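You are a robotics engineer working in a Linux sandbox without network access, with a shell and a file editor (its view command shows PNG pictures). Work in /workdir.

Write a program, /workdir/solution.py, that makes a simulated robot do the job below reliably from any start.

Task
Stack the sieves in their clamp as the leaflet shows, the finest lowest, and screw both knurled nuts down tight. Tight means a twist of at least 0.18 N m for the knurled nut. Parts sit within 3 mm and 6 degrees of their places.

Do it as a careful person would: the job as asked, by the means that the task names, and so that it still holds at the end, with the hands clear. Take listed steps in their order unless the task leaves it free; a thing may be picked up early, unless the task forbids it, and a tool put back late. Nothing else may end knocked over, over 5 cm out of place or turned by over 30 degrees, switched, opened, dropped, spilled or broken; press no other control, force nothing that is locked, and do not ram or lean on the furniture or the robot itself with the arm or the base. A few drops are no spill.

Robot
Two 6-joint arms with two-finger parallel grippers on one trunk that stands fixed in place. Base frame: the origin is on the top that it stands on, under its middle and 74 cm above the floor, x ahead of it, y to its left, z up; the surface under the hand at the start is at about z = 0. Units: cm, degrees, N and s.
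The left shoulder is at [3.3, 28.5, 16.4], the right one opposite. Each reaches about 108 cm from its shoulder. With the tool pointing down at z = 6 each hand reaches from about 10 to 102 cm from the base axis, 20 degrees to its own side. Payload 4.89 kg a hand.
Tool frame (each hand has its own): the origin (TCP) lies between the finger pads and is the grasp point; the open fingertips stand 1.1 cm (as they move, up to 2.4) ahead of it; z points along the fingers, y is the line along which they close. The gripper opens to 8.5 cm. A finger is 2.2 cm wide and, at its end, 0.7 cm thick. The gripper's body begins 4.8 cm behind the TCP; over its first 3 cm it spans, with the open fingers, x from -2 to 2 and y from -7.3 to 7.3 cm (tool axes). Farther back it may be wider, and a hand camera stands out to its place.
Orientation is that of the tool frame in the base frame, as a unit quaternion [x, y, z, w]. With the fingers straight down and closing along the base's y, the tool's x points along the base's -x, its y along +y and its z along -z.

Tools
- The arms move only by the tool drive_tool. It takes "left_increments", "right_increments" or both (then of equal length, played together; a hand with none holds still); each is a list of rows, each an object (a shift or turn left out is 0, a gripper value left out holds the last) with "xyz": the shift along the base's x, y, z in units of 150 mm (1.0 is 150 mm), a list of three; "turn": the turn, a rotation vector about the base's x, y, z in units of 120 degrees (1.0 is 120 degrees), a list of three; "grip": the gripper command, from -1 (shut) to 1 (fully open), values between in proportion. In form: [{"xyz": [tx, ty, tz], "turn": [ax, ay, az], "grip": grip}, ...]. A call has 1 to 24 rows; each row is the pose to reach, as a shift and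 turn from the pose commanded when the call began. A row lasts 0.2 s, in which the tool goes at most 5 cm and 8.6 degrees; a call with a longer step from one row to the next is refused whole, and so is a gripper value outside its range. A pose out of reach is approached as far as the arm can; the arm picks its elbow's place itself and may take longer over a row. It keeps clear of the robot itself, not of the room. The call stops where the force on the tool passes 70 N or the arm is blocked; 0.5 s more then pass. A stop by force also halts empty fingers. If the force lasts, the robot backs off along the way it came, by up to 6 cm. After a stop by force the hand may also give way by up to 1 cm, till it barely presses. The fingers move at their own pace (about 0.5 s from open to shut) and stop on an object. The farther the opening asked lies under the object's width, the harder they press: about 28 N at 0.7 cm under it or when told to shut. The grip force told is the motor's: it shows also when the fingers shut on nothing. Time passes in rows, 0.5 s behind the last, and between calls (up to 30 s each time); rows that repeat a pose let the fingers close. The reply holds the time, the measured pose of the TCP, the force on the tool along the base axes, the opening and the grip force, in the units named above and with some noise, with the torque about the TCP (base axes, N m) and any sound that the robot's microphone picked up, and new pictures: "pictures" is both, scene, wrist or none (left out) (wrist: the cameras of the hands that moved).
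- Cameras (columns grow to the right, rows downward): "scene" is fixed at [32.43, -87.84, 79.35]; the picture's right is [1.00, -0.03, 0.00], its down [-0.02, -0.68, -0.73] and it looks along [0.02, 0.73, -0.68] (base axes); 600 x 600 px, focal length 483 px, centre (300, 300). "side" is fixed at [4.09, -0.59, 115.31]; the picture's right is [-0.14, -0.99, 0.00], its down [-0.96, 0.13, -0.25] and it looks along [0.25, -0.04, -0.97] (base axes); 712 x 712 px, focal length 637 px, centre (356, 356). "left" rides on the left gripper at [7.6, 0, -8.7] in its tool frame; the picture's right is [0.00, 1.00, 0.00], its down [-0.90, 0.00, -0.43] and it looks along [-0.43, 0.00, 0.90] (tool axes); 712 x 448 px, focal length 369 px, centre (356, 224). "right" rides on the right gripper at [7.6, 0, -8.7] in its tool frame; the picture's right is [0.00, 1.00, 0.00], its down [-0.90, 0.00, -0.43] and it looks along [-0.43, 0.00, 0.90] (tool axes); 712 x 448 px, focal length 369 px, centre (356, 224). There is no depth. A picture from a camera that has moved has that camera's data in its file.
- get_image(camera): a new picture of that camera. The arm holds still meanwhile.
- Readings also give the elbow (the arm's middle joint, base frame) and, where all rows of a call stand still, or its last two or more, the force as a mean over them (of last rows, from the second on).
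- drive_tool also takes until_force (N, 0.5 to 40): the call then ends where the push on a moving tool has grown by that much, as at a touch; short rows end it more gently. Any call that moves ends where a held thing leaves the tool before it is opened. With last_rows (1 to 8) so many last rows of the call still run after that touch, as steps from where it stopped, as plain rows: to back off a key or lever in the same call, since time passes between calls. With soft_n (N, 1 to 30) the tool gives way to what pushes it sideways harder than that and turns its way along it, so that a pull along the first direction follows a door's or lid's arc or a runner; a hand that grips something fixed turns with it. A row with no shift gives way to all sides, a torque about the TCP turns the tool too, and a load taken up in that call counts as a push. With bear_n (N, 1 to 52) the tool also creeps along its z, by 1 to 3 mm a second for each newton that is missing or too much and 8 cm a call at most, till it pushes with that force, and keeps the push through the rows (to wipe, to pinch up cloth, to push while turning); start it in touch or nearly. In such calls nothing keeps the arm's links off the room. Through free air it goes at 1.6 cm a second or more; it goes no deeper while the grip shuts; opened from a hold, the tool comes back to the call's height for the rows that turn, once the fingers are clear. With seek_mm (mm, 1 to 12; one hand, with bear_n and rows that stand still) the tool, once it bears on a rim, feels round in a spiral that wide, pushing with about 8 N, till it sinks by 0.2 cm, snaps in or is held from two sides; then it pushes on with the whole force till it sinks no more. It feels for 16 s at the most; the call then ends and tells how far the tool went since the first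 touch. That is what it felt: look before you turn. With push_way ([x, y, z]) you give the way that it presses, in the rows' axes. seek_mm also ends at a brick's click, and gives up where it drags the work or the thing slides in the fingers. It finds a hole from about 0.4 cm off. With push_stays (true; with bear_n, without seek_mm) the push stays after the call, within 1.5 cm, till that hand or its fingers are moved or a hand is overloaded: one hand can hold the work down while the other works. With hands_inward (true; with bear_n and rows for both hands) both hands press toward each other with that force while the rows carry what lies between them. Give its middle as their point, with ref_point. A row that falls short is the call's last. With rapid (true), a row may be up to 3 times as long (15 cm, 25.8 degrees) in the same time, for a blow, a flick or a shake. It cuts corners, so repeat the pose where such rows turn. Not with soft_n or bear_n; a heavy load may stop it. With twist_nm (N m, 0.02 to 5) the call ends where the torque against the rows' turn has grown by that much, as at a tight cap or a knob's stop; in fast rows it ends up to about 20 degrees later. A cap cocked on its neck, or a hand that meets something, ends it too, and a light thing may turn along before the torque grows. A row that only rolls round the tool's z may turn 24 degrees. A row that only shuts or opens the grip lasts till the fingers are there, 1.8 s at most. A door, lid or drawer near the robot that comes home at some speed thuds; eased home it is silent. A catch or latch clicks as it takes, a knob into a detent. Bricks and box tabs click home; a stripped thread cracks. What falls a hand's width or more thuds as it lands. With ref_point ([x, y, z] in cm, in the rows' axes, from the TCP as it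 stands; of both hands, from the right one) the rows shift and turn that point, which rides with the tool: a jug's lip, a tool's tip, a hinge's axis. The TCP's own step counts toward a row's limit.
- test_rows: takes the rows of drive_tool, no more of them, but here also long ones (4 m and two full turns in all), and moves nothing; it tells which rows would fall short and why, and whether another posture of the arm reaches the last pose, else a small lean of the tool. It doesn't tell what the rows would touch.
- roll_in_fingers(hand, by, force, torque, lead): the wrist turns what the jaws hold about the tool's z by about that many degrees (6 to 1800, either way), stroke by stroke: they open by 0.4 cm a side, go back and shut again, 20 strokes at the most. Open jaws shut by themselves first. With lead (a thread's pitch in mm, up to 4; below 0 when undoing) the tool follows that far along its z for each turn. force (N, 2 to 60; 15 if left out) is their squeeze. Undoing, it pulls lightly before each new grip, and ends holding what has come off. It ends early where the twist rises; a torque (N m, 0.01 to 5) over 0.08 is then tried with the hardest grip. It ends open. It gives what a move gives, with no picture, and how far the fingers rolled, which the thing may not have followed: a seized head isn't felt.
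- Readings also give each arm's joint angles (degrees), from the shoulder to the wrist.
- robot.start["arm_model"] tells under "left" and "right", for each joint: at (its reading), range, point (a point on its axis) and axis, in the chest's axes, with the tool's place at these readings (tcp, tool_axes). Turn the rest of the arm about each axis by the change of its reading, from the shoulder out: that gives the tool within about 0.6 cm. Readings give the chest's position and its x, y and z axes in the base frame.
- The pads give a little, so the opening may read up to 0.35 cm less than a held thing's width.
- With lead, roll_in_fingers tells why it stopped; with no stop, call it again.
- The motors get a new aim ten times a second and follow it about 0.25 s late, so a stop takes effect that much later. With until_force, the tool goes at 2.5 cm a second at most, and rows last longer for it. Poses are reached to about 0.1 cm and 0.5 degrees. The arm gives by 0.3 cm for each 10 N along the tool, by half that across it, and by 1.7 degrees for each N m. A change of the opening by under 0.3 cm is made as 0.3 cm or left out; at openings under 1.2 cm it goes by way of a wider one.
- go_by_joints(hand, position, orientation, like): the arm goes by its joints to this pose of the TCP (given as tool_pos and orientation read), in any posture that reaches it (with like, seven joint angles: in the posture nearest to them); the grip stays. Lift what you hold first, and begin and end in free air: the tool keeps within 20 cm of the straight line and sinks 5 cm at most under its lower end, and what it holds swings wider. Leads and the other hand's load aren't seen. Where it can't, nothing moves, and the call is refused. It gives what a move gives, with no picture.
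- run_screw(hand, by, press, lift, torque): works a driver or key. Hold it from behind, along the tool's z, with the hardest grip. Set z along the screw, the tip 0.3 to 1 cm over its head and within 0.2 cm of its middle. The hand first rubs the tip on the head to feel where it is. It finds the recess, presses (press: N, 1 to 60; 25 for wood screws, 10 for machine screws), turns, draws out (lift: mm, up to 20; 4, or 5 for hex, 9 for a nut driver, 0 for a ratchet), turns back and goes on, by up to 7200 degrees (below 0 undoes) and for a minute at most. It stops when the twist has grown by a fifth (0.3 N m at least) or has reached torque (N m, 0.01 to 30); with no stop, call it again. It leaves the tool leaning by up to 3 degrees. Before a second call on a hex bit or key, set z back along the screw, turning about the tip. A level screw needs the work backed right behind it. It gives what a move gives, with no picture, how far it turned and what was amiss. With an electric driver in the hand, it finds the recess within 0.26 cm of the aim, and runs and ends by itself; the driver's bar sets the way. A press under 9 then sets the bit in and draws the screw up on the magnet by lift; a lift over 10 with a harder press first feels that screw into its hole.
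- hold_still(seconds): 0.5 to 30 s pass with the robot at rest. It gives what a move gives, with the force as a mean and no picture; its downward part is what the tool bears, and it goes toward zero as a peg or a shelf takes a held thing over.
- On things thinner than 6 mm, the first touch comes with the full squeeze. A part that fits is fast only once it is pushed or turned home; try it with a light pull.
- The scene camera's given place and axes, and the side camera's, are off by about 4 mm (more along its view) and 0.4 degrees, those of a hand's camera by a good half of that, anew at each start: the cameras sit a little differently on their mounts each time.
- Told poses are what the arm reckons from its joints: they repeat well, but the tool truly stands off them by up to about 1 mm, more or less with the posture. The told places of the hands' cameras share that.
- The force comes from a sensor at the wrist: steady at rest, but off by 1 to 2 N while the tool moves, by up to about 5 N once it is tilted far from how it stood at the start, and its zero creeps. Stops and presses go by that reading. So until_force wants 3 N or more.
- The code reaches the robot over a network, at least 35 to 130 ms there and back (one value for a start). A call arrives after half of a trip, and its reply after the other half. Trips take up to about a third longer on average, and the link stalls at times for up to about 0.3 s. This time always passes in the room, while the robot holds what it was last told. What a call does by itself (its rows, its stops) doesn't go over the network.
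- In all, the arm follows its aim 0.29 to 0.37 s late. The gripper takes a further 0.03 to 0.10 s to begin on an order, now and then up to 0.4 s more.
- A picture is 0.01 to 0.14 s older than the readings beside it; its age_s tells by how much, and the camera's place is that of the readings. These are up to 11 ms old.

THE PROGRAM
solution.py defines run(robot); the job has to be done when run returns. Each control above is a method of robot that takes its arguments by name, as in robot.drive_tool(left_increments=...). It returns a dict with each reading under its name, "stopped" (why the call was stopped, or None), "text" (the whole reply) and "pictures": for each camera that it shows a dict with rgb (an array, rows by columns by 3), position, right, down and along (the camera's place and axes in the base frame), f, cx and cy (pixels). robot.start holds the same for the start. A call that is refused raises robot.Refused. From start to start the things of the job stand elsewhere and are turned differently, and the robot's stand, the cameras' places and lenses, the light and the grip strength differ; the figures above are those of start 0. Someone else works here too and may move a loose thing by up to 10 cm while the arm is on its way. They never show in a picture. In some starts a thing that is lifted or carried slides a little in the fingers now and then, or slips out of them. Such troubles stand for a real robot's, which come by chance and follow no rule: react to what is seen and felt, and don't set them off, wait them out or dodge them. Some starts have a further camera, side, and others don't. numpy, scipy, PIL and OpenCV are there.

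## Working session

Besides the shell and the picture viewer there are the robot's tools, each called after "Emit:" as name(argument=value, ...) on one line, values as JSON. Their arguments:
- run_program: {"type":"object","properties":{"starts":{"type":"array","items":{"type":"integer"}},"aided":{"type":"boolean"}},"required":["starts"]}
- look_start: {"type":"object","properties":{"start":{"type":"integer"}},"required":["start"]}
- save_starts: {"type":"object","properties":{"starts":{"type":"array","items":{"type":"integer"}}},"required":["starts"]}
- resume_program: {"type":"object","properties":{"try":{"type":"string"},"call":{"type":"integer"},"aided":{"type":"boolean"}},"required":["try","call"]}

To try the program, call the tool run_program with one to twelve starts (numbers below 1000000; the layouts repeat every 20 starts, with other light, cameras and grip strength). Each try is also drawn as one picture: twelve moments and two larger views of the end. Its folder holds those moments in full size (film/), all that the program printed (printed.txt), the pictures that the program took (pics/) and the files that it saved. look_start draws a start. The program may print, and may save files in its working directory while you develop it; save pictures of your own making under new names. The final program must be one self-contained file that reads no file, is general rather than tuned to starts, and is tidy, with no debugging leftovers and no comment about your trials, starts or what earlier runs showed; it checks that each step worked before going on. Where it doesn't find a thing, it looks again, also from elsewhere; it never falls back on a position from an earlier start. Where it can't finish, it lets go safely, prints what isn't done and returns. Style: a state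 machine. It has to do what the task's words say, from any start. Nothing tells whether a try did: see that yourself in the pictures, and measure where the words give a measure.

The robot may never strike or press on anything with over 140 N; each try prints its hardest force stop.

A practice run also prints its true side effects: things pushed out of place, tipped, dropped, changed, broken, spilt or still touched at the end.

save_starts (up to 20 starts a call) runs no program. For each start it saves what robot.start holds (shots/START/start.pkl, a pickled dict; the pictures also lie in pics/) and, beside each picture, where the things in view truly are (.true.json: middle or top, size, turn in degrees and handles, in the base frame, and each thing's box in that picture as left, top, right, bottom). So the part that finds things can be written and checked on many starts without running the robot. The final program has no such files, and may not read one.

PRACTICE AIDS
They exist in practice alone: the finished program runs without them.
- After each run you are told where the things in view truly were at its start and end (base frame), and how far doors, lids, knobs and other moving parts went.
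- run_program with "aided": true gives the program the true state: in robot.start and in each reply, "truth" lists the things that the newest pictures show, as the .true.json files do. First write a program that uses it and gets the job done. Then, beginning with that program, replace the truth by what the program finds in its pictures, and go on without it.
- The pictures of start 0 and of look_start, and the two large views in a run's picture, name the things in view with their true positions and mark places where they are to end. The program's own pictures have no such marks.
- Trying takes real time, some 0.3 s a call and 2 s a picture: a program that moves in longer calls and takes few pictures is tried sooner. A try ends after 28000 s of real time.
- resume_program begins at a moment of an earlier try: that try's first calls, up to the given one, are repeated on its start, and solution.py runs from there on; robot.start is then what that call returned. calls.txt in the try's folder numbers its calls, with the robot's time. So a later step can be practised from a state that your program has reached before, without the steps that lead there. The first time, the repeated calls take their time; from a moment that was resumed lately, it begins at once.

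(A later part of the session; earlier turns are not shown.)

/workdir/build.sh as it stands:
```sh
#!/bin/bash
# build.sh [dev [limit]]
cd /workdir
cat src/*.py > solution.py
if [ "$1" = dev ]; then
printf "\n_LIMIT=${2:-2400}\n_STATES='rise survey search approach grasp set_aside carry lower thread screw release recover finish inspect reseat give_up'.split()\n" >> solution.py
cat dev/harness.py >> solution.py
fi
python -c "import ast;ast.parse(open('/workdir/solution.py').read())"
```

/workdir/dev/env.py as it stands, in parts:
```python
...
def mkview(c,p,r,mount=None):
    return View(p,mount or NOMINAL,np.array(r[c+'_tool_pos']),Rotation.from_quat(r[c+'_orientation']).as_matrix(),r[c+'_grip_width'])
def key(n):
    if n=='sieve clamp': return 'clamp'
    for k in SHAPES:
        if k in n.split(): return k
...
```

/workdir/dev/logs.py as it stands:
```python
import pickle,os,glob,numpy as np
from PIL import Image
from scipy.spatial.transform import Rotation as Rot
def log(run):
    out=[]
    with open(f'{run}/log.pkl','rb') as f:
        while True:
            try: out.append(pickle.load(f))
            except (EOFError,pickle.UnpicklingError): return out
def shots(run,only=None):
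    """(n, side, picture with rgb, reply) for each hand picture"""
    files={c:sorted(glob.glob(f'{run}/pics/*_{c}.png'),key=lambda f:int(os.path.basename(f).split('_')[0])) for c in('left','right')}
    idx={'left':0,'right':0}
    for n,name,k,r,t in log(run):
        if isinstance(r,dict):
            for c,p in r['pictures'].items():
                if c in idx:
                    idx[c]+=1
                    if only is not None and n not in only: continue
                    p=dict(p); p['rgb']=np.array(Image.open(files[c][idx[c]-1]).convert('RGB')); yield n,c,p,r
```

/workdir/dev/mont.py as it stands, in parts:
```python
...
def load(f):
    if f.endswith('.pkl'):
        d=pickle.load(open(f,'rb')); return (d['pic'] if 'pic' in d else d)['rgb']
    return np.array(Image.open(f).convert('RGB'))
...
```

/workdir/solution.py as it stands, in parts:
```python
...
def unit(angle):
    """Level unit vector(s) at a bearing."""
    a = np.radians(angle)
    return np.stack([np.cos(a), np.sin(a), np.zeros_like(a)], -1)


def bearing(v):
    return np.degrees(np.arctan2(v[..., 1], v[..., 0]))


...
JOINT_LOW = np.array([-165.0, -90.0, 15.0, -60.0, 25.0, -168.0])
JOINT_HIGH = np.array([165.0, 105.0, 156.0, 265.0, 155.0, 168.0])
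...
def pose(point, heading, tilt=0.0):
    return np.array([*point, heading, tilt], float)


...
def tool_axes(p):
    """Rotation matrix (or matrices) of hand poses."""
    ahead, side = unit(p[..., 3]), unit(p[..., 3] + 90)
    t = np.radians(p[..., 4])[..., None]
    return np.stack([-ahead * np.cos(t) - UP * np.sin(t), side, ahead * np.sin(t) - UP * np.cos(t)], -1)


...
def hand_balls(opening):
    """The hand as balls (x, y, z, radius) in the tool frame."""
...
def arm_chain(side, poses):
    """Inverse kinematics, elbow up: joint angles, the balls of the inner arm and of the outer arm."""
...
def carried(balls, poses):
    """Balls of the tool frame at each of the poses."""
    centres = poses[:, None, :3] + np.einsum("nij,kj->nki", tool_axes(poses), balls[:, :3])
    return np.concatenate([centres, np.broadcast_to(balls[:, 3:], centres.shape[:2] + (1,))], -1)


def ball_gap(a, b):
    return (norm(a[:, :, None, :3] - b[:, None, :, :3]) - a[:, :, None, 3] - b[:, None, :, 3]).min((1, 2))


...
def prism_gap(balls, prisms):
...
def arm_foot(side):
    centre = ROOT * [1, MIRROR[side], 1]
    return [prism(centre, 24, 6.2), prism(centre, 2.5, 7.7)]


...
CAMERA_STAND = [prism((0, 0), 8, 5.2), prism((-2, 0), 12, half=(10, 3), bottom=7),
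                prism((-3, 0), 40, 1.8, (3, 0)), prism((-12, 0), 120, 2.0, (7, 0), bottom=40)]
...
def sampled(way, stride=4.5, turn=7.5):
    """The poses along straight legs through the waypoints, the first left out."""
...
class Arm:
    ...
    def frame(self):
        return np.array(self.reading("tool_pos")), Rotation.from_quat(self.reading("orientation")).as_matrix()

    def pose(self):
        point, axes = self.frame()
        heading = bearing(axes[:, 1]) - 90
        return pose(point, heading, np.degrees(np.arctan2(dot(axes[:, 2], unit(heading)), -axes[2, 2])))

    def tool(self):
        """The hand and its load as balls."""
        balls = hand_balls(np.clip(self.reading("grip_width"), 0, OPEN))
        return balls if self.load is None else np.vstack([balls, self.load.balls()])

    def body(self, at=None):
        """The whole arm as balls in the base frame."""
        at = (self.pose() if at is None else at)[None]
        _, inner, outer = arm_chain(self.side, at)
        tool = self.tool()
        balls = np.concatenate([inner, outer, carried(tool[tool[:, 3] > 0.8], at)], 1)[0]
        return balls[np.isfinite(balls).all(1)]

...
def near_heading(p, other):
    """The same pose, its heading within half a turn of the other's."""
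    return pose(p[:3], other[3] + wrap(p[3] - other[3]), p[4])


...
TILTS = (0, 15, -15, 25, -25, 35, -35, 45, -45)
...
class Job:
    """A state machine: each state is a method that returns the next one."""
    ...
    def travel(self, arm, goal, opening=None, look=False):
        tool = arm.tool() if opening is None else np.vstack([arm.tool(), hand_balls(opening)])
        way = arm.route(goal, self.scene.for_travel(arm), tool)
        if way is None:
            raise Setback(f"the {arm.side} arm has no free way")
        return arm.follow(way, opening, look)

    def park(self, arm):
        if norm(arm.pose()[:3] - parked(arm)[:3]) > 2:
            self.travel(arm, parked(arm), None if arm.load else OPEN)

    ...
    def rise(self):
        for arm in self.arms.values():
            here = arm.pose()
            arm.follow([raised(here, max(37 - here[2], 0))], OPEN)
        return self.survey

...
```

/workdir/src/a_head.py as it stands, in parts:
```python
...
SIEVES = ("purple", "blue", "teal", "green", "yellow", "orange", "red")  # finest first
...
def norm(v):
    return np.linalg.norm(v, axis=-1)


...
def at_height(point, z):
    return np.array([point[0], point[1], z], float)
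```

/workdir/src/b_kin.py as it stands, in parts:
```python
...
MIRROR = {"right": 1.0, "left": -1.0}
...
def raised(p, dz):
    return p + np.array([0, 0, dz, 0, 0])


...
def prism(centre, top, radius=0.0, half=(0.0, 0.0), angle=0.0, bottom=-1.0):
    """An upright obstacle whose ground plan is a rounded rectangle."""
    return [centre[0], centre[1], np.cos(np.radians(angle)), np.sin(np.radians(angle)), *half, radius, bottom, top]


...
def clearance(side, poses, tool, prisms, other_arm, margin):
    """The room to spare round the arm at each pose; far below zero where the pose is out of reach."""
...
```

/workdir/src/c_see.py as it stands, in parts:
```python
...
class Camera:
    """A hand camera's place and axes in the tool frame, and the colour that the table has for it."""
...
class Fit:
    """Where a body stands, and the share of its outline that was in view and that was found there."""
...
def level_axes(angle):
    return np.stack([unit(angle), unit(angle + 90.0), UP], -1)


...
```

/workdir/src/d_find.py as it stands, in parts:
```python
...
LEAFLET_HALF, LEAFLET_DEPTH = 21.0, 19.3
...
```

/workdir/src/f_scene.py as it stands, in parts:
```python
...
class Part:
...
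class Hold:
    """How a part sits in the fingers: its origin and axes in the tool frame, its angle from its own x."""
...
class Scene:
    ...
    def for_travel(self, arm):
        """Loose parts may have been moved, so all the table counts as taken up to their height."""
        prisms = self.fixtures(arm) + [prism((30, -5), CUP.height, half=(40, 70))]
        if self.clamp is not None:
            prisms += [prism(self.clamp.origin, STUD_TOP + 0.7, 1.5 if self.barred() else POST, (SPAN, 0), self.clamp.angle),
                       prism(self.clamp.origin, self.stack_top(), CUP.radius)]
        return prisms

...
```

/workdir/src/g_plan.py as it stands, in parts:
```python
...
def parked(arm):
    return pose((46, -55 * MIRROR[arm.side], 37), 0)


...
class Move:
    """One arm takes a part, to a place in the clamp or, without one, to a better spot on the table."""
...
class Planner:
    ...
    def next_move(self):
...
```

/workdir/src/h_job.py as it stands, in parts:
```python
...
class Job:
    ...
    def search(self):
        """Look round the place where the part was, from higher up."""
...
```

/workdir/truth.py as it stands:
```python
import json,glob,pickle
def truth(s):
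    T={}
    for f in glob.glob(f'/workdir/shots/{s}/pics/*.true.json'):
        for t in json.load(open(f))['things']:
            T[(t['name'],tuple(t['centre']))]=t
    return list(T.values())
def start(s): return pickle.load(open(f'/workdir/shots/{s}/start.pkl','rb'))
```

View /workdir/runs/009_start4/film.png

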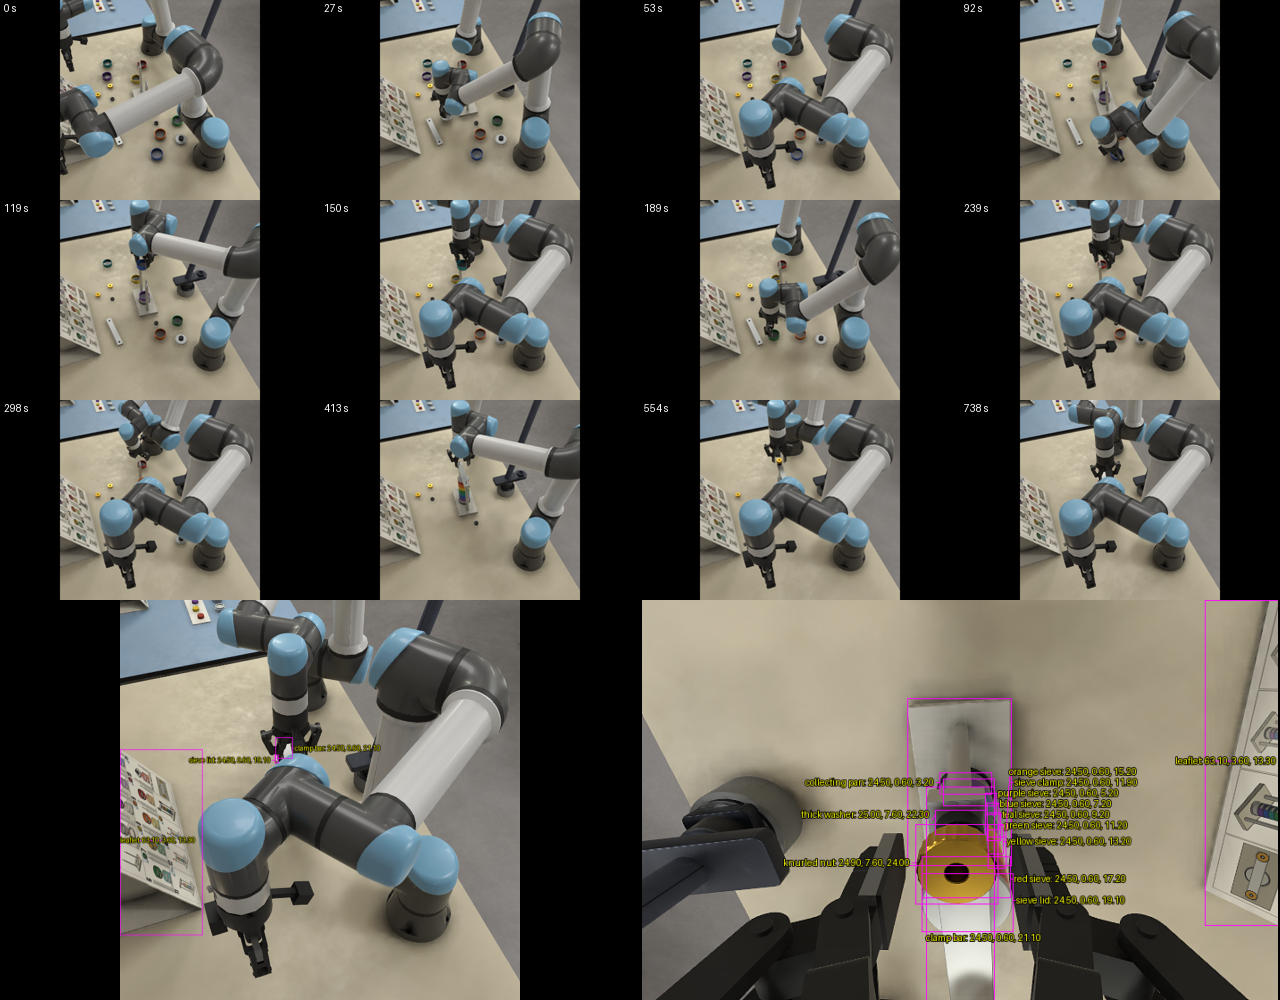

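```bash
cd /workdir; python - <<'E'
exec(open('dev/env.py').read())
L=log('runs/009_start0')
for n,name,k,r,t in L:
    tx=[l for l in r['text'].split('\n') if not l.startswith(('left_','right_','time_s','chest')) and 'joints allow' not in l]
    if tx and n>56 and n<71: print(n,r['right_tool_pos'],r['right_joint angles'],[x[:600] for x in tx])
for j in L[0][3]['arm_model']['right']['joints'] if 'joints' in L[0][3]['arm_model']['right'] else [L[0][3]['arm_model']['right']]: print(j)
# max elbow seen
for run in sorted(glob.glob('runs/00[789]*')):
    L=log(run); J=np.array([r[s+'_joint angles'] for n,name,k,r,t in L if isinstance(r,dict) and 'time_s' in r for s in MIRROR])
    print(run,J.min(0),J.max(0))
E
cat dev/t_kin.py | head -40; ls /workdir/runs
```

```text
59 [18.78, -45.78, 7.98] [-31.2, -26.3, 0.0, 150.9, 99.0, 114.4, -40.3] ["right hand out of reach, approached as far as the arm can: row 1 (row 1: the arm would meet the robot's body; short by 0.4 cm and 0.0 degrees)"]
60 [18.78, -45.77, 7.98] [-31.2, -26.3, 0.0, 151.0, 99.0, 114.4, -40.3] ["right hand out of reach, approached as far as the arm can: row 1 (row 1: the arm would meet the robot's body; short by 2.4 cm and 0.0 degrees)"]
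64 [18.84, -45.83, 8.21] [-31.3, -26.2, 0.0, 150.6, 98.4, 114.4, -40.7] ["right hand out of reach, approached as far as the arm can: row 1 (row 1: the arm would meet the robot's body; short by 0.3 cm and 0.0 degrees)"]
65 [18.84, -45.83, 8.21] [-31.3, -26.2, 0.0, 150.6, 98.4, 114.4, -40.7] ["right hand out of reach, approached as far as the arm can: row 1 (row 1: the arm would meet the robot's body; short by 2.6 cm and 0.0 degrees)"]
69 [18.79, -45.83, 8.22] [-31.4, -26.5, 0.0, 150.7, 98.5, 114.4, -40.8] ["right hand out of reach, approached as far as the arm can: row 1 (row 1: the arm would meet the robot's body; short by 0.3 cm and 0.0 degrees)"]
70 [18.79, -45.83, 8.22] [-31.4, -26.5, 0.0, 150.7, 98.5, 114.4, -40.8] ["right hand out of reach, approached as far as the arm can: row 1 (row 1: the arm would meet the robot's body; short by 2.6 cm and 0.0 degrees)"]
{'at': [-17.92, 11.71, 0.0, 82.18, 93.92, 89.95, -17.81], 'range': [[-170.0, 170.0], [-95.0, 112.0], [0.0, 0.0], [2.0, 164.0], [-66.0, 273.0], [-170.0, 170.0], [-175.0, 175.0]], 'point': [[6.0, -42.0, 0.0], [10.25, -28.87, 0.0], [10.25, -28.87, 0.0], [14.43, -43.99, 41.62], [51.64, -56.02, 38.96], [55.54, -43.94, 38.96], [65.07, -47.01, 28.96]], 'axis': [[0.0, 0.0, 1.0], [0.3077, 0.9515, 0.0], [0.0, 0.0, 0.0], [0.3077, 0.9515, 0.0], [-0.3077, -0.9515, 0.0], [-0.9515, 0.3077, -0.0004], [0.0006, 0.0007, -1.0]], 'slides': [False, False, False, False, False, False, False], 'tcp': [65.07, -47.0, 14.75], 'tool_axes': [[-1.0, 0.0019, -0.0006], [0.0019, 1.0, 0.0007], [0.0006, 0.0007, -1.0]]}
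runs/007_start1 [-36.6 -18.9   0.   57.6  56.3  81.  -36.8] [ 47.8  21.9   0.  147.2 132.8  95.4 109.6]
runs/007_start2 [-36.6 -19.7   0.   57.3  56.   81.2 -36.5] [ 56.   22.1   0.  145.5 133.1  95.6 108.9]
runs/007_start3 [-45.4 -36.6   0.   57.4  56.   81.1 -45.3] [ 57.2  22.1   0.  154.5 133.   95.5 111.3]
runs/007_start8 [-72.7 -26.8   0.   57.3  55.9  81.  -72.7] [ 67.3  28.2   0.  149.4 132.8  95.5  95.4]
runs/008_start24 [-36.7 -31.2   0.   57.5  56.1  81.  -36.6] [ 49.7  22.    0.  152.8 132.8  95.7  98.6]
runs/008_start25 [-36.6 -25.8   0.   57.6  56.3  81.2 -37. ] [ 46.8  22.    0.  150.8 132.5  95.4  93.3]
runs/008_start26 [-46.1 -37.3   0.   57.8  56.4  81.  -45.8] [ 54.9  22.3   0.  154.7 133.3  95.4  93.8]
runs/008_start27 [-44.1 -27.2   0.   57.2  55.8  80.9 -90.2] [ 58.   22.2   0.  151.4 133.1  95.3 108.8]
runs/008_start30 [-94.2 -28.6   0.   57.4  55.9  80.8 -94.2] [ 58.1  22.1   0.  148.9 132.5  95.5 121.8]
runs/008_start31 [-36.6 -21.1   0.   57.6  56.3  81.1 -36.4] [ 48.9  22.    0.  148.5 132.8  95.6 111.2]
runs/008_start35 [-36.7 -22.4   0.   57.5  56.1  81.1 -36.6] [ 65.7  22.    0.  149.2 132.2  95.5 115.8]
runs/008_start57 [-36.6 -26.2   0.   57.6  56.1  81.2 -84.7] [ 62.4  22.    0.  150.9 132.8  95.5 110.5]
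runs/009_start0 [-37.  -37.    0.   71.4  57.8  79.  -51.9] [ 55.7  20.8   0.  154.7 144.3 114.6  25.4]
runs/009_start2 [-36.8 -30.4   0.   71.2  58.5  78.9 -59.9] [ 60.6  21.7   0.  154.5 144.3  97.4  94.1]
runs/009_start3 [ -45.9  -36.8    0.    38.8   58.4   78.7 -103. ] [ 64.8  61.5   0.  153.  144.6  96.6 150.4]
runs/009_start4 [-36.8 -31.3   0.   68.4  58.4  78.7 -73.6] [ 54.6  18.9   0.  155.7 144.4 109.3 151.6]
exec(open('/workdir/src/a_head.py').read()+open('/workdir/src/b_kin.py').read())
np.set_printoptions(precision=1,suppress=True,linewidth=150)
for side,p,q in [('left',[33.07,15.48,5.04,0,45],[41.1,23.4,156.5,216.7,117.6,31.7]),('left',[22.06,-1.87,28.08,-20,30],[63.8,-11.6,120.7,131.8,110.4,39.7]),('left',[43.8,-0.34,5.02,-116,0],[34.6,22.4,110.3,133,90.1,-81.5]),('right',[37.57,-17.4,2.63,0,0],[18.5,6.6,137.4,143.7,90.2,18.7]),('right',[25.93,7.13,25.67,-100,0],[53.3,4.7,98.2,102.1,89.9,153.1])]:
    j,i,o=arm_chain(side,np.array([p],float)); print(j[0],q)
# feasibility of picks
import sys; sys.path.insert(0,'/workdir')
from truth import truth
import time
def park(side):
    p=np.array([[35,-66*MIRROR[side],36,-30*MIRROR[side],0.]]); j,i,o=arm_chain(side,p); return np.concatenate([i,o,carried(hand_balls(8.5),p)[:,-8:]],1)[0]
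def key(n):
    for k in SHAPES:
        if k in n.split(): return k
for s in range(20):
    if s==14: continue
    T=truth(s); cl=[t for t in T if t['name']=='sieve clamp'][0]; C=np.array(cl['centre']); u=unit(float(cl['yaw']))
    clamp=[prism(C,2.5,half=BASE_HALF,angle=cl['yaw'])]+[prism(C+k*7*u,23.8,POST) for k in(1,-1)]
    lf=[t for t in T if t['name']=='leaflet'][0]
    out=[]
    for t in T:
        k=key(t['name'])
        if k is None: continue
        sh=SHAPES[k]
        obs=clamp+CAMERA_STAND+[prism(o['centre'],o['size'][2],SHAPES[key(o['name'])].radius) if 'bar' not in o['name'] else prism(o['centre'],1.4,half=(8.5,1.3),angle=o['yaw']) for o in T if o is not t and key(o['name'])]
        res=[]
        for side,other in(('left','right'),('right','left')):
            best=None
            for tilt in (0,15,-15,25,-25,35,-35,45,-45):
                hs=np.arange(-180,180,10.) if k!='bar' else np.array([t['yaw'],t['yaw']+180.])
                P=np.array([[*t['centre'][:2],sh.pinch+tip_lead(sh.width),h,tilt] for h in hs])
                g=np.minimum(*[clearance(side,raised(P,dz),hand_balls(sh.opening),obs+arm_foot(other),park(other)) for dz in (0,5)])
                if (g>0.4).any(): best=(tilt,int((g>0.4).sum())); break
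            res.append(best)
        if not any(r and r[0]==0 and r[1]>=(1 if k=='bar' else 12) for r in res): out.append((k,t['centre'][:2],res))
    pl=[]
    for side,other in(('left','right'),('right','left')):
        P=np.array([[*C[:2],4.9,cl['yaw']+45+90*i,0] for i in range(4)])
        pl.append(clearance(side,P,hand_balls(7),clamp[1:]+CAMERA_STAND+arm_foot(other),park(other)))
    print(s,'place',pl[0],pl[1],out)
003_start14
004_start0
005_start0
006_start12
007_start1
007_start2
007_start3
007_start8
008_start24
008_start25
008_start26
008_start27
008_start30
008_start31
008_start35
008_start57
009_start0
009_start2
009_start3
009_start4
```

```bash
cd /workdir; cat > dev/e5.py <<'E'
def run(robot):
    job=Job(robot); job.rise()
    for a in job.arms.values(): job.park(a)
    rng=np.random.default_rng(int(abs(robot.start['left_tool_pos'][0])*100)); out=[]
    t0=__import__('time').time()
    for side in ('right',):
        arm=job.arms[side]; job.travel(arm,pose((40,-20,34),0),7.0)
        other=arm.other.body(); tool=hand_balls(7.0); n=0
        while n<420 and __import__('time').time()-t0<230:
            mode=rng.choice(['own','own','other','mid'])
            c={'own':(6,-42),'other':(6,42),'mid':(0,0)}[mode]
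            xy=np.array(c)+rng.uniform(9,30)*unit(rng.uniform(-90,90))[:2]
            if xy[0]<8: continue
            P=pose((*xy,rng.choice([3,3,8,rng.uniform(3,32)])),rng.uniform(-180,180),rng.choice(TILTS+(0,0,0)))
            j,inner,outer=arm_chain(side,P[None])
            if not ((j>JOINT_LOW)&(j<JOINT_HIGH+[0,0,8,0,0,0])).all(): continue
            hand=carried(tool,P[None]); low=np.concatenate([hand,outer[:,-5:]],1); moving=np.concatenate([hand,outer],1)
            g=[prism_gap(low,arm_foot(side))[0],ball_gap(low,inner)[0],ball_gap(hand[:,tool[:,2]>-13],outer[:,:-2])[0],ball_gap(moving,other[None])[0],prism_gap(moving,arm_foot('left'))[0],prism_gap(moving,CAMERA_STAND)[0]]
            if not -2<min(g)<4.5: continue
            here=arm.pose(); roll0=arm_chain(side,here[None])[0][0,5]
            # heading path that keeps the roll in range
            P=near_heading(P,here)
            ok=False
            for turn in (0,360,-360):
                Q=P+[0,0,0,turn,0]
                way=[here,pose((36,xy[1]*0.7,30),Q[3],Q[4]),pose((*(xy+8*unit(bearing(xy-c))[:2]),max(P[2],10)),Q[3],Q[4]),Q]
                S=sampled(way); jj=arm_chain(side,S)[0]
                if np.isfinite(jj).all() and (abs(jj[:,5])<168).all(): ok=True; break
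            if not ok: continue
            poses=np.vstack([sampled(way[:3],25,40),sampled(way[2:],4,40)])[:24]
            point,axes=arm.frame(); turns=Rotation.from_matrix(tool_axes(poses)@axes.T).as_rotvec(degrees=True)
            rows=[{'xyz':((p[:3]-point)/15).tolist(),'turn':(t/120).tolist()} for p,t in zip(poses,turns)]
            try: r=robot.test_rows(**{side+'_increments':rows})
            except robot.Refused as e: r={'text':'REFUSED '+str(e)}
            out.append((side,mode,poses,g,j[0],r['text'],{k:v for k,v in r.items() if k not in('pictures','truth')})); n+=1
    __import__('pickle').dump((out,other),open('tests.pkl','wb')); print(len(out))
E
cat src/*.py dev/e5.py > solution.py
```

```text
(no output)
```

Emit:
run_program(starts=[0,2], aided=true)

```text
start 0: the program ran to its end; ended at 40 s after 425 calls; force stops 0; side effects: none; picture: runs/010_start0/film.png
truly, at the start (base frame, cm): sieve clamp middle [27.6, -8.9, 11.9], turned -93.0 degrees; collecting pan middle [17.1, 2.0, 1.3], turned -95.0 degrees; purple sieve middle [33.7, -36.5, 1.3], turned -120.0 degrees; blue sieve middle [24.0, 28.6, 1.3], turned -85.0 degrees; teal sieve middle [18.3, -46.0, 1.3], turned -78.0 degrees; green sieve middle [24.6, 17.1, 1.3], turned -99.0 degrees; yellow sieve middle [18.8, -24.6, 1.3], turned -112.0 degrees; orange sieve middle [37.8, 15.5, 1.3], turned -101.0 degrees; red sieve middle [18.0, -33.9, 1.3], turned -55.0 degrees; sieve lid middle [16.0, 12.1, 1.2], turned -116.0 degrees; clamp bar middle [43.8, -0.3, 0.7], turned -116.0 degrees; thick washer middle [23.3, 7.5, 0.5], turned -118.0 degrees; thick washer middle [44.1, -22.0, 0.5], turned -81.0 degrees; knurled nut middle [38.4, -20.8, 0.8], turned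 178.0 degrees; knurled nut middle [44.5, -32.1, 0.8], turned 159.0 degrees; leaflet middle [64.8, -13.4, 13.3], turned -91.0 degrees
truly, at the end (base frame, cm): sieve clamp middle [27.6, -8.9, 11.9], turned -93.0 degrees; collecting pan middle [17.1, 2.0, 1.3], turned -95.0 degrees; purple sieve middle [33.7, -36.5, 1.3], turned -120.0 degrees; blue sieve middle [24.0, 28.6, 1.3], turned -85.0 degrees; teal sieve middle [18.3, -46.0, 1.3], turned -78.0 degrees; green sieve middle [24.6, 17.1, 1.3], turned -99.0 degrees; yellow sieve middle [18.8, -24.6, 1.3], turned -112.0 degrees; orange sieve middle [37.8, 15.5, 1.3], turned -101.0 degrees; red sieve middle [18.0, -33.9, 1.3], turned -55.0 degrees; sieve lid middle [16.0, 12.1, 1.2], turned -116.0 degrees; clamp bar middle [43.8, -0.3, 0.7], turned -116.0 degrees; thick washer middle [23.3, 7.5, 0.5], turned -118.0 degrees; thick washer middle [44.1, -22.0, 0.5], turned -81.0 degrees; knurled nut middle [38.4, -20.8, 0.8], turned 178.0 degrees; knurled nut middle [44.5, -32.1, 0.8], turned 159.0 degrees; leaflet middle [64.8, -13.4, 13.3], turned -91.0 degrees
420

start 2: the program ran to its end; ended at 70 s after 425 calls; force stops 0; side effects: none; picture: runs/010_start2/film.png
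truly, at the start (base frame, cm): sieve clamp middle [24.6, -9.7, 11.9], turned -115.0 degrees; collecting pan middle [18.1, 6.9, 1.3], turned -89.0 degrees; purple sieve middle [44.3, -26.2, 1.3], turned -140.0 degrees; blue sieve middle [42.4, 17.6, 1.3], turned -99.0 degrees; teal sieve middle [37.8, -41.1, 1.3], turned -88.0 degrees; green sieve middle [19.4, 15.8, 1.3], turned -72.0 degrees; yellow sieve middle [18.3, -26.0, 1.3], turned -94.0 degrees; orange sieve middle [30.9, 14.8, 1.3], turned -99.0 degrees; red sieve middle [25.5, -35.8, 1.3], turned -64.0 degrees; sieve lid middle [20.1, 27.9, 1.2], turned -87.0 degrees; clamp bar middle [43.3, -3.3, 0.7], turned -125.0 degrees; thick washer middle [28.3, 5.3, 0.5], turned -82.0 degrees; thick washer middle [28.8, -27.4, 0.5], turned -101.0 degrees; knurled nut middle [42.7, -18.7, 0.8], turned 141.0 degrees; knurled nut middle [46.1, -36.8, 0.8], turned -168.0 degrees; leaflet middle [62.8, -16.3, 13.3], turned -87.0 degrees
truly, at the end (base frame, cm): sieve clamp middle [24.6, -9.7, 11.9], turned -115.0 degrees; collecting pan middle [18.1, 6.9, 1.3], turned -89.0 degrees; purple sieve middle [44.3, -26.2, 1.3], turned -140.0 degrees; blue sieve middle [42.4, 17.6, 1.3], turned -99.0 degrees; teal sieve middle [37.8, -41.1, 1.3], turned -88.0 degrees; green sieve middle [19.4, 15.8, 1.3], turned -72.0 degrees; yellow sieve middle [18.3, -26.0, 1.3], turned -94.0 degrees; orange sieve middle [30.9, 14.8, 1.3], turned -99.0 degrees; red sieve middle [25.5, -35.8, 1.3], turned -64.0 degrees; sieve lid middle [20.1, 27.9, 1.2], turned -87.0 degrees; clamp bar middle [43.3, -3.3, 0.7], turned -125.0 degrees; thick washer middle [28.3, 5.3, 0.5], turned -82.0 degrees; thick washer middle [28.8, -27.4,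 0.5], turned -101.0 degrees; knurled nut middle [42.7, -18.7, 0.8], turned 141.0 degrees; knurled nut middle [46.1, -36.8, 0.8], turned -168.0 degrees; leaflet middle [62.8, -16.3, 13.3], turned -87.0 degrees
420
```

```bash
cd /workdir; ./build.sh dev; python - <<'E'
exec(open('dev/env.py').read())
import collections,re
O=[]
for s in (0,2): o,other=pickle.load(open(f'runs/010_start{s}/tests.pkl','rb')); O+=o
c=collections.Counter(re.sub(r'[-\d.]+','#',x[5])[:150] for x in O)
for k,v in c.most_common(12): print(v,k)
print([x[6] for x in O if 'body' in x[5]][0]); print(O[0][6])
E
```

```text
466 every row is in reach
159 right hand would fall short: row # (row #: the arm would meet the robot's body; short by # cm and # degrees; no clear posture reaches the last pose fr
32 right hand would fall short: row # (row #: the arm would meet the other arm; short by # cm and # degrees; no clear posture reaches the last pose from 
20 right hand would fall short: row #, # (row #: the arm would meet the robot's body; short by # cm and # degrees; no clear posture reaches the last pose
19 right hand would fall short: row #, #, #, # (row #: the arm would meet the other arm; short by # cm and # degrees; no clear posture reaches the last p
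18 right hand would fall short: row #, #, #, # (row #: the arm would meet the other arm; short by # cm and # degrees; another posture of the arm reaches 
15 right hand would fall short: row #, #, #, #, #, # (row #: joint # at its end (# is at the shoulder); short by # cm and # degrees; another posture of t
14 right hand would fall short: row #, #, #, # (row #: the arm would meet the robot's body; short by # cm and # degrees; no clear posture reaches the las
14 right hand would fall short: row #, # (row #: the arm would meet the other arm; short by # cm and # degrees; no clear posture reaches the last pose fr
11 right hand would fall short: row #, #, #, #, # (row #: joint # at its end (# is at the shoulder); short by # cm and # degrees; another posture of the 
11 right hand would fall short: row #, #, #, #, # (row #: joint # at its end (# is at the shoulder); short by # cm and # degrees; no clear posture reache
10 right hand would fall short: row #, #, #, #, #, # (row #: joint # at its end (# is at the shoulder); short by # cm and # degrees; no clear posture rea
{'stopped': None, 'text': "right hand would fall short: row 5, 6, 7, 8, 9 (row 5: the arm would meet the robot's body; short by 1.5 cm and 0.0 degrees; no clear posture reaches the last pose from here; it does with the tool turned by [7.0, 10.0, 9.0] degrees about the base axes)", 'right hand would fall short': "row 5, 6, 7, 8, 9 (row 5: the arm would meet the robot's body; short by 1.5 cm and 0.0 degrees; no clear posture reaches the last pose from here; it does with the tool turned by [7.0, 10.0, 9.0] degrees about the base axes)"}
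{'stopped': None, 'text': "right hand would fall short: row 5, 6, 7, 8, 9 (row 5: the arm would meet the robot's body; short by 1.5 cm and 0.0 degrees; no clear posture reaches the last pose from here; it does with the tool turned by [7.0, 10.0, 9.0] degrees about the base axes)", 'right hand would fall short': "row 5, 6, 7, 8, 9 (row 5: the arm would meet the robot's body; short by 1.5 cm and 0.0 degrees; no clear posture reaches the last pose from here; it does with the tool turned by [7.0, 10.0, 9.0] degrees about the base axes)"}
```

```bash
cd /workdir; cat > dev/t_self.py <<'E'
exec(open('dev/env.py').read())
import collections,re
O=[]
for s in (0,2): o,other=pickle.load(open(f'runs/010_start{s}/tests.pkl','rb')); O+=o
D=[]  # pose, bad, why
for side,mode,poses,g,j,text,r in O:
    m=re.search(r'row ([\d, ]+) \(row \d+: ([^;]*);',text)
    bad=[int(x)-1 for x in m.group(1).split(',')] if m else []
    first=min(bad) if bad else len(poses)
    for i in range(max(0,len(poses)-3),first): D.append((poses[i],0,''))
    if bad and 'meet' in m.group(2): D.append((poses[first],1,m.group(2)))
P=np.array([d[0] for d in D]); bad=np.array([d[1] for d in D])>0; why=np.array([d[2] for d in D])
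tool=hand_balls(7.0); j,inner,outer=arm_chain('right',P); hand=carried(tool,P); low=np.concatenate([hand,outer[:,-5:]],1); moving=np.concatenate([hand,outer],1)
G=np.stack([prism_gap(low,arm_foot('right')),ball_gap(low,inner),ball_gap(hand[:,tool[:,2]>-13],outer[:,:-2]),ball_gap(moving,other[None]),prism_gap(moving,arm_foot('left')),prism_gap(moving,CAMERA_STAND)],1)
if __name__=='__main__':
  print(len(P),bad.sum())
  names='ownfoot owninner handouter otherarm otherfoot stand'.split()
  for k,nm in enumerate(names):
    sel=(G.argmin(1)==k)
    print(nm,[(lo,int((sel&(G[:,k]>=lo)&(G[:,k]<lo+1)&~bad).sum()),int((sel&(G[:,k]>=lo)&(G[:,k]<lo+1)&bad).sum())) for lo in range(-3,8)])
  for p,g,jj,w in sorted(zip(P[bad],G[bad],j[bad],why[bad]),key=lambda x:-x[1].min())[:30]: print(p,g,jj,w[18:])
E
python dev/t_self.py
```

```text
2138 323
ownfoot [(-3, 0, 0), (-2, 0, 13), (-1, 0, 40), (0, 0, 30), (1, 31, 19), (2, 63, 6), (3, 72, 1), (4, 75, 0), (5, 61, 0), (6, 75, 0), (7, 38, 0)]
owninner [(-3, 0, 4), (-2, 0, 22), (-1, 0, 17), (0, 8, 19), (1, 30, 20), (2, 31, 5), (3, 46, 0), (4, 52, 0), (5, 26, 0), (6, 33, 0), (7, 18, 0)]
handouter [(-3, 0, 0), (-2, 0, 0), (-1, 0, 0), (0, 0, 0), (1, 31, 0), (2, 22, 0), (3, 58, 0), (4, 24, 0), (5, 26, 0), (6, 23, 0), (7, 48, 0)]
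otherarm [(-3, 0, 6), (-2, 2, 16), (-1, 2, 17), (0, 16, 19), (1, 45, 6), (2, 39, 1), (3, 41, 1), (4, 33, 0), (5, 19, 0), (6, 9, 0), (7, 8, 0)]
otherfoot [(-3, 0, 0), (-2, 0, 0), (-1, 0, 0), (0, 0, 1), (1, 0, 0), (2, 0, 0), (3, 0, 0), (4, 0, 0), (5, 0, 0), (6, 0, 0), (7, 0, 0)]
stand [(-3, 3, 0), (-2, 23, 5), (-1, 45, 6), (0, 47, 4), (1, 73, 4), (2, 84, 1), (3, 88, 1), (4, 80, 0), (5, 53, 0), (6, 36, 1), (7, 26, 0)]
[  40.34  -49.52   20.92 -155.35  -45.  ] [11.44 10.24 11.46 25.44 46.45  6.98] [-72.19 -42.   144.92  96.13  45.41  80.38]  the robot's body
[ 29.86  31.78  30.96 -39.28  15.  ] [65.81 29.5   8.25  3.81 14.41  3.7 ] [ 66.62  46.63  29.37  71.8  104.41 106.43]  the other arm
[  8.75 -53.69   8.67 -54.53 -45.  ] [ 3.15  3.71  4.47 42.49 66.87 23.71] [-91.61 -17.58 147.01  90.86 115.24 -28.12]  the robot's body
[ 14.97  16.35  10.   117.17   0.  ] [38.35 28.56  7.93  3.11 16.77  7.28] [ 68.14  20.7  103.37 124.06  90.   -49.03]  the other arm
[18.94 -4.09 10.   48.34 45.  ] [ 3.86  3.85  7.78 23.87 36.44  2.94] [ 54.27   8.44 159.81 213.1   94.19   4.2 ]  the robot's body
[ 18.6  -28.66  10.   159.59   0.  ] [ 5.54  2.91  9.15 45.06 58.87 22.11] [  -0.29  -59.07  154.99   95.92   90.   -159.88]  the robot's body
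[ 28.35 -55.57  20.     7.2   25.  ] [ 9.37  2.89 10.54 22.97 39.82  4.32] [ -94.79  -56.08  142.01   80.39   65.58 -103.19]  the robot's body
[ 34.34 -50.62   3.   -79.28  25.  ] [ 2.87  3.61  7.94 42.86 68.12 25.91] [-27.32  -0.65 160.19 175.56 109.44  49.2 ]  the robot's body
[ 18.4  -25.56   9.33 150.37  35.  ] [ 7.98  2.84  9.84 41.63 57.11 16.98] [  -9.28  -27.87  147.41   86.25   78.5  -163.1 ]  the robot's body
[ 16.25 -47.79   5.33  -5.89 -45.  ] [ 2.6   3.14  4.38 39.01 64.3  21.35] [-43.73 -12.17 150.55 100.07 115.71 -28.78]  the robot's body
[ 13.35 -31.29   5.33 101.54 -35.  ] [ 2.42  3.01  3.51 35.51 47.99 13.1 ] [ 46.54 -24.59 156.46 109.99 118.03 -49.48]  the robot's body
[18.55 19.69 10.   84.94 15.  ] [35.65 27.44  7.8   2.33 15.95  8.55] [ 64.13  21.12 108.69 143.87  84.72 -20.16]  the other arm
[  11.43  -30.02    8.67 -109.41   25.  ] [ 5.64  2.32  8.21 38.15 52.29 14.76] [ 32.79 -37.85 151.78  93.7  105.01 144.89]  the robot's body
[ 10.04 -20.03   5.33 154.28  15.  ] [ 2.25  2.83  9.84 37.4  49.08 11.96] [  24.84  -40.6   158.4   108.14   78.47 -130.42]  the robot's body
[ 29.22 -47.53   7.67  66.53  45.  ] [ 7.75  2.22 10.39 40.11 64.46 21.28] [ -82.26  -19.93  149.7    89.23   68.51 -156.81]  the robot's body
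[ 31.44 -46.51   3.   -85.47  35.  ] [ 2.16  2.63  6.82 41.95 64.02 24.43] [ -9.98   2.66 161.75 174.36 123.73  72.47]  the robot's body
[  16.99  -34.19    5.33 -109.     25.  ] [ 2.02  2.57  7.86 43.33 56.75 20.88] [ 14.32 -34.73 158.13 109.04 110.68 125.95]  the robot's body
[ 24.37 -37.95  18.29  49.72   0.  ] [ 5.1   1.98  9.15 34.5  47.33  2.77] [-32.99 -57.54 142.73  85.2   90.   -82.71]  the robot's body
[ 27.01 -33.42   5.33  98.18  35.  ] [ 3.46  1.96 10.25 30.98 54.75 10.64] [ -47.33  -29.33  155.79   96.47   71.05 -150.63]  the robot's body
[ 13.99 -23.23   5.96 134.97   0.  ] [ 1.96  2.69  9.15 40.77 53.65 17.36] [  25.9   -45.77  159.67  113.91   90.   -109.07]  the robot's body
[ 14.95 -18.8    6.18 -39.77 -45.  ] [ 5.1   1.95 10.58 38.56 49.86 14.21] [ -3.02 -21.01 153.6   93.89  64.97  27.84]  the robot's body
[ 28.61 -46.07  13.67 107.02 -35.  ] [ 1.91  4.24  7.33 42.14 60.27 13.52] [ -13.96  -42.25  159.19  136.76  119.46 -126.24]  the robot's body
[ 15.54 -33.48   8.   104.57 -35.  ] [ 2.1   1.85  3.15 37.53 50.69 15.85] [ 38.56 -35.41 156.9  105.6  121.6  -61.49]  the robot's body
[ 18.95 -29.19  18.52 120.5    0.  ] [ 5.07  1.84  9.15 45.93 62.14 20.56] [  -2.66  -59.39  142.53   83.14   90.   -123.16]  the robot's body
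[  18.72  -45.88    8.   -166.62   25.  ] [ 4.08  1.83  7.91 30.18 51.12  6.15] [-39.94 -38.85 154.36  99.95 109.81 129.41]  the robot's body
[ 11.66 -30.13   8.   133.64 -35.  ] [ 1.81  1.77  3.25 38.92 51.07 12.95] [ 63.13 -36.85 158.05 108.06 122.73 -66.63]  the robot's body
[ 22.02  30.63  29.5  169.94   0.  ] [60.04 29.5   9.15  1.75 11.8   8.22] [  67.18   34.41   52.31   86.72   90.   -102.76]  the other arm
[  17.99  -36.17    3.   -108.67   35.  ] [ 1.71  4.8   7.42 41.6  55.33 22.56] [ 16.86 -17.67 158.3  118.49 117.83 131.08]  the robot's body
[27.65 36.58  8.67 93.6   0.  ] [60.62 29.5   7.4   1.69  9.25  2.53] [ 65.13  50.27  55.56 105.83  90.   -28.46]  the other arm
[ 27.12 -31.86   3.   -57.34  35.  ] [ 1.64  2.55  6.7  38.54 51.76 19.  ] [ 26.63  -2.11 161.87 163.97 124.78  82.65]  the robot's body
```

```bash
cd /workdir; cat > dev/t_self2.py <<'E'
__name__='x'; exec(open('dev/t_self.py').read())
n=len(tool)
groups={'finger':hand[:,:32],'palm':hand[:,32:34],'cam':hand[:,34:35],'cam2':hand[:,35:36],**{f'sh{i}':hand[:,36+i:37+i] for i in range(6)},**{f'w{i}':outer[:,-5+i:][:,:1] for i in range(5)},'fore':outer[:,3:-5]}
F={}
for g,B in groups.items():
    F[g,'foot']=prism_gap(B,arm_foot('right')[:1]); F[g,'flange']=prism_gap(B,arm_foot('right')[1:]); F[g,'should']=ball_gap(B,inner[:,:4]); 
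    if g!='fore': F[g,'upper']=ball_gap(B,inner[:,4:])
    F[g,'stand']=prism_gap(B,CAMERA_STAND)
own=(why=="the arm would meet the robot's body")
expl=np.zeros(len(P),bool)
for k,v in F.items():
    m=np.quantile(v[~bad],0.001); e=own&(v<m)
    if m<5: print(k,'%.2f'%m,int(e.sum()))
    if m<5: expl|=e
print(own.sum(),expl.sum())
Q=np.array([[18.79,-45.83,8.0,15,-35]]); j,inner,outer=arm_chain('right',Q); hand=carried(tool,Q)
groups={'finger':hand[:,:32],'palm':hand[:,32:34],'cam':hand[:,34:35],'cam2':hand[:,35:36],**{f'sh{i}':hand[:,36+i:37+i] for i in range(6)},**{f'w{i}':outer[:,-5+i:][:,:1] for i in range(5)}}
for g,B in groups.items(): print(g,prism_gap(B,arm_foot('right')[:1]),ball_gap(B,inner[:,:4]),ball_gap(B,inner[:,4:]))
E
python dev/t_self2.py
```

```text
('finger', 'foot') 2.48 18
('finger', 'flange') 2.51 9
('finger', 'should') 1.98 64
('finger', 'upper') 2.60 9
('finger', 'stand') -1.10 0
('palm', 'should') 4.49 56
('palm', 'stand') -1.25 0
('cam', 'foot') 2.67 16
('cam', 'should') 0.49 39
('cam', 'upper') 3.05 9
('cam', 'stand') -2.01 1
('cam2', 'should') 4.32 43
('cam2', 'stand') -0.65 0
('sh0', 'should') 4.58 64
('sh0', 'stand') -0.99 0
('sh1', 'stand') 0.41 0
('sh2', 'stand') 0.42 1
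('sh3', 'stand') -0.25 2
('sh4', 'stand') 0.01 2
('sh5', 'stand') -1.39 2
('w0', 'foot') 1.10 89
('w0', 'should') 4.51 103
('w1', 'foot') 1.70 86
('w1', 'should') 4.48 103
('w2', 'foot') 3.70 91
('w2', 'should') 4.51 103
('w2', 'upper') 4.95 103
('w2', 'stand') 1.79 0
('w3', 'should') 4.66 103
('w3', 'upper') 4.11 103
('w3', 'stand') -1.72 0
('w4', 'stand') -0.11 0
('fore', 'foot') 0.98 91
('fore', 'should') 4.38 103
223 204
finger [3.93] [3.85] [9.84]
palm [7.84] [6.35] [12.44]
cam [3.2] [3.76] [10.17]
cam2 [7.43] [6.96] [12.15]
sh0 [8.35] [6.73] [11.81]
sh1 [10.22] [8.24] [12.23]
sh2 [12.12] [10.23] [13.18]
sh3 [14.07] [12.59] [14.6]
sh4 [16.16] [14.86] [16.25]
sh5 [18.2] [16.84] [17.91]
w0 [6.8] [10.3] [14.57]
w1 [7.25] [10.28] [11.64]
w2 [8.7] [10.3] [10.07]
w3 [11.01] [10.41] [9.46]
w4 [13.22] [12.3] [12.65]
```

```bash
cd /workdir; cat >> dev/env.py <<'E'


def states(run):
    out=[]
    with open(f'{run}/states.pkl','rb') as f:
        while True:
            try: out.append(pickle.load(f))
            except (EOFError,pickle.UnpicklingError): return out
def _part(d): return Part(**{k:v for k,v in d.items() if k in Part.__dataclass_fields__})
def restore(run,n,name=None):
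    """the job as it stood at the last state that began at or before call n"""
    S=[s for s in states(run) if s[0]<=n and name in (None,s[1])][-1]; L={x[0]:x[3] for x in log(run)}
    class R: start=[L[i] for i in range(S[0]+1) if isinstance(L[i],dict) and 'time_s' in L[i]][-1]
    job=Job(R); sc=job.scene
    for k,v in S[2].items(): setattr(sc,k,v)
    sc.clamp=Fit(**sc.clamp) if sc.clamp else None; sc.loose=[_part(d) for d in sc.loose]; sc.placed=[tuple(p) for p in sc.placed]
    for side,d in S[4].items():
        a=job.arms[side]; a.camera=Camera(**d['camera'])
        if d['load']: a.load=Hold(**{**d['load'],'part':_part(d['load']['part'])})
    if S[3]:
        m=dict(S[3]); m['arm']=job.arms[m['arm']['side']]; m['part']=m['arm'].load.part if m['arm'].load else next((p for p in sc.loose if norm(p.origin-m['part']['origin'])<1e-6),_part(m['part'])); job.move=Move(**m)
    return job
def view_at(run,n,job=None):
    (k,c,p,r),=list(shots(run,[n]))[:1]
    job=job or restore(run,n)
    return mkview(c,p,r,job.arms[c].camera)
def true_scene(s):
    T=truth(s); sc=Scene(); cl=[t for t in T if t['name']=='sieve clamp'][0]
    sc.clamp=Fit(at_height(cl['centre'],0),level_axes(float(cl['yaw'])))
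    sc.loose=[Part(key(t['name']),at_height(t['centre'],0),float(t['yaw']) if key(t['name'])=='bar' else t['yaw']-90. if key(t['name']) in SIEVES else None,1.0) for t in T if key(t['name']) not in (None,'clamp')]
    lf=[t for t in T if t['name']=='leaflet'][0]; a=lf['yaw']+90.; foot=at_height(lf['centre'],0)-unit(a)*LEAFLET_DEPTH/2
    steps=(0,1.2,2.4,4,6,9,12,15.3)
    sc.leaflet=[prism(foot+unit(a)*(p+LEAFLET_DEPTH)/2,0.8+1.73*q,0,((LEAFLET_DEPTH-p)/2,LEAFLET_HALF+0.7),a) for p,q in zip(steps,steps[1:])]
    return sc
E
python - <<'E'
exec(open('dev/env.py').read())
job=restore('runs/009_start2',174); m=job.planner.next_move(); arm=m.arm
print(m.arm.side,m.pick,m.part.origin,m.place,arm.pose(),arm.other.pose(),job.scene.clamp.origin)
tool=hand_balls(8.5); goal=raised(m.pick,5); pr=job.scene.for_travel(arm); oth=arm.other.body(parked(arm.other))
for z in (0,3,10,20,28): print(z,clearance(arm.side,raised(goal,z)[None],tool,pr,oth,1.5),clearance(arm.side,raised(goal,z)[None],hand_balls(3.8),pr,oth,1.5))
E
```

```text
left [ 28.37   5.33   2.66 335.     0.  ] [28.37  5.33  0.  ] -7.0 [46.02 54.99 36.97 -0.11  0.34] [24.61 -9.87 29.22 65.6   0.29] [24.82 -9.73 -0.  ]
0 [-0.91] [-0.28]
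3 [-0.91] [-0.28]
10 [-0.91] [0.06]
20 [1.77] [3.07]
28 [6.] [6.]
```

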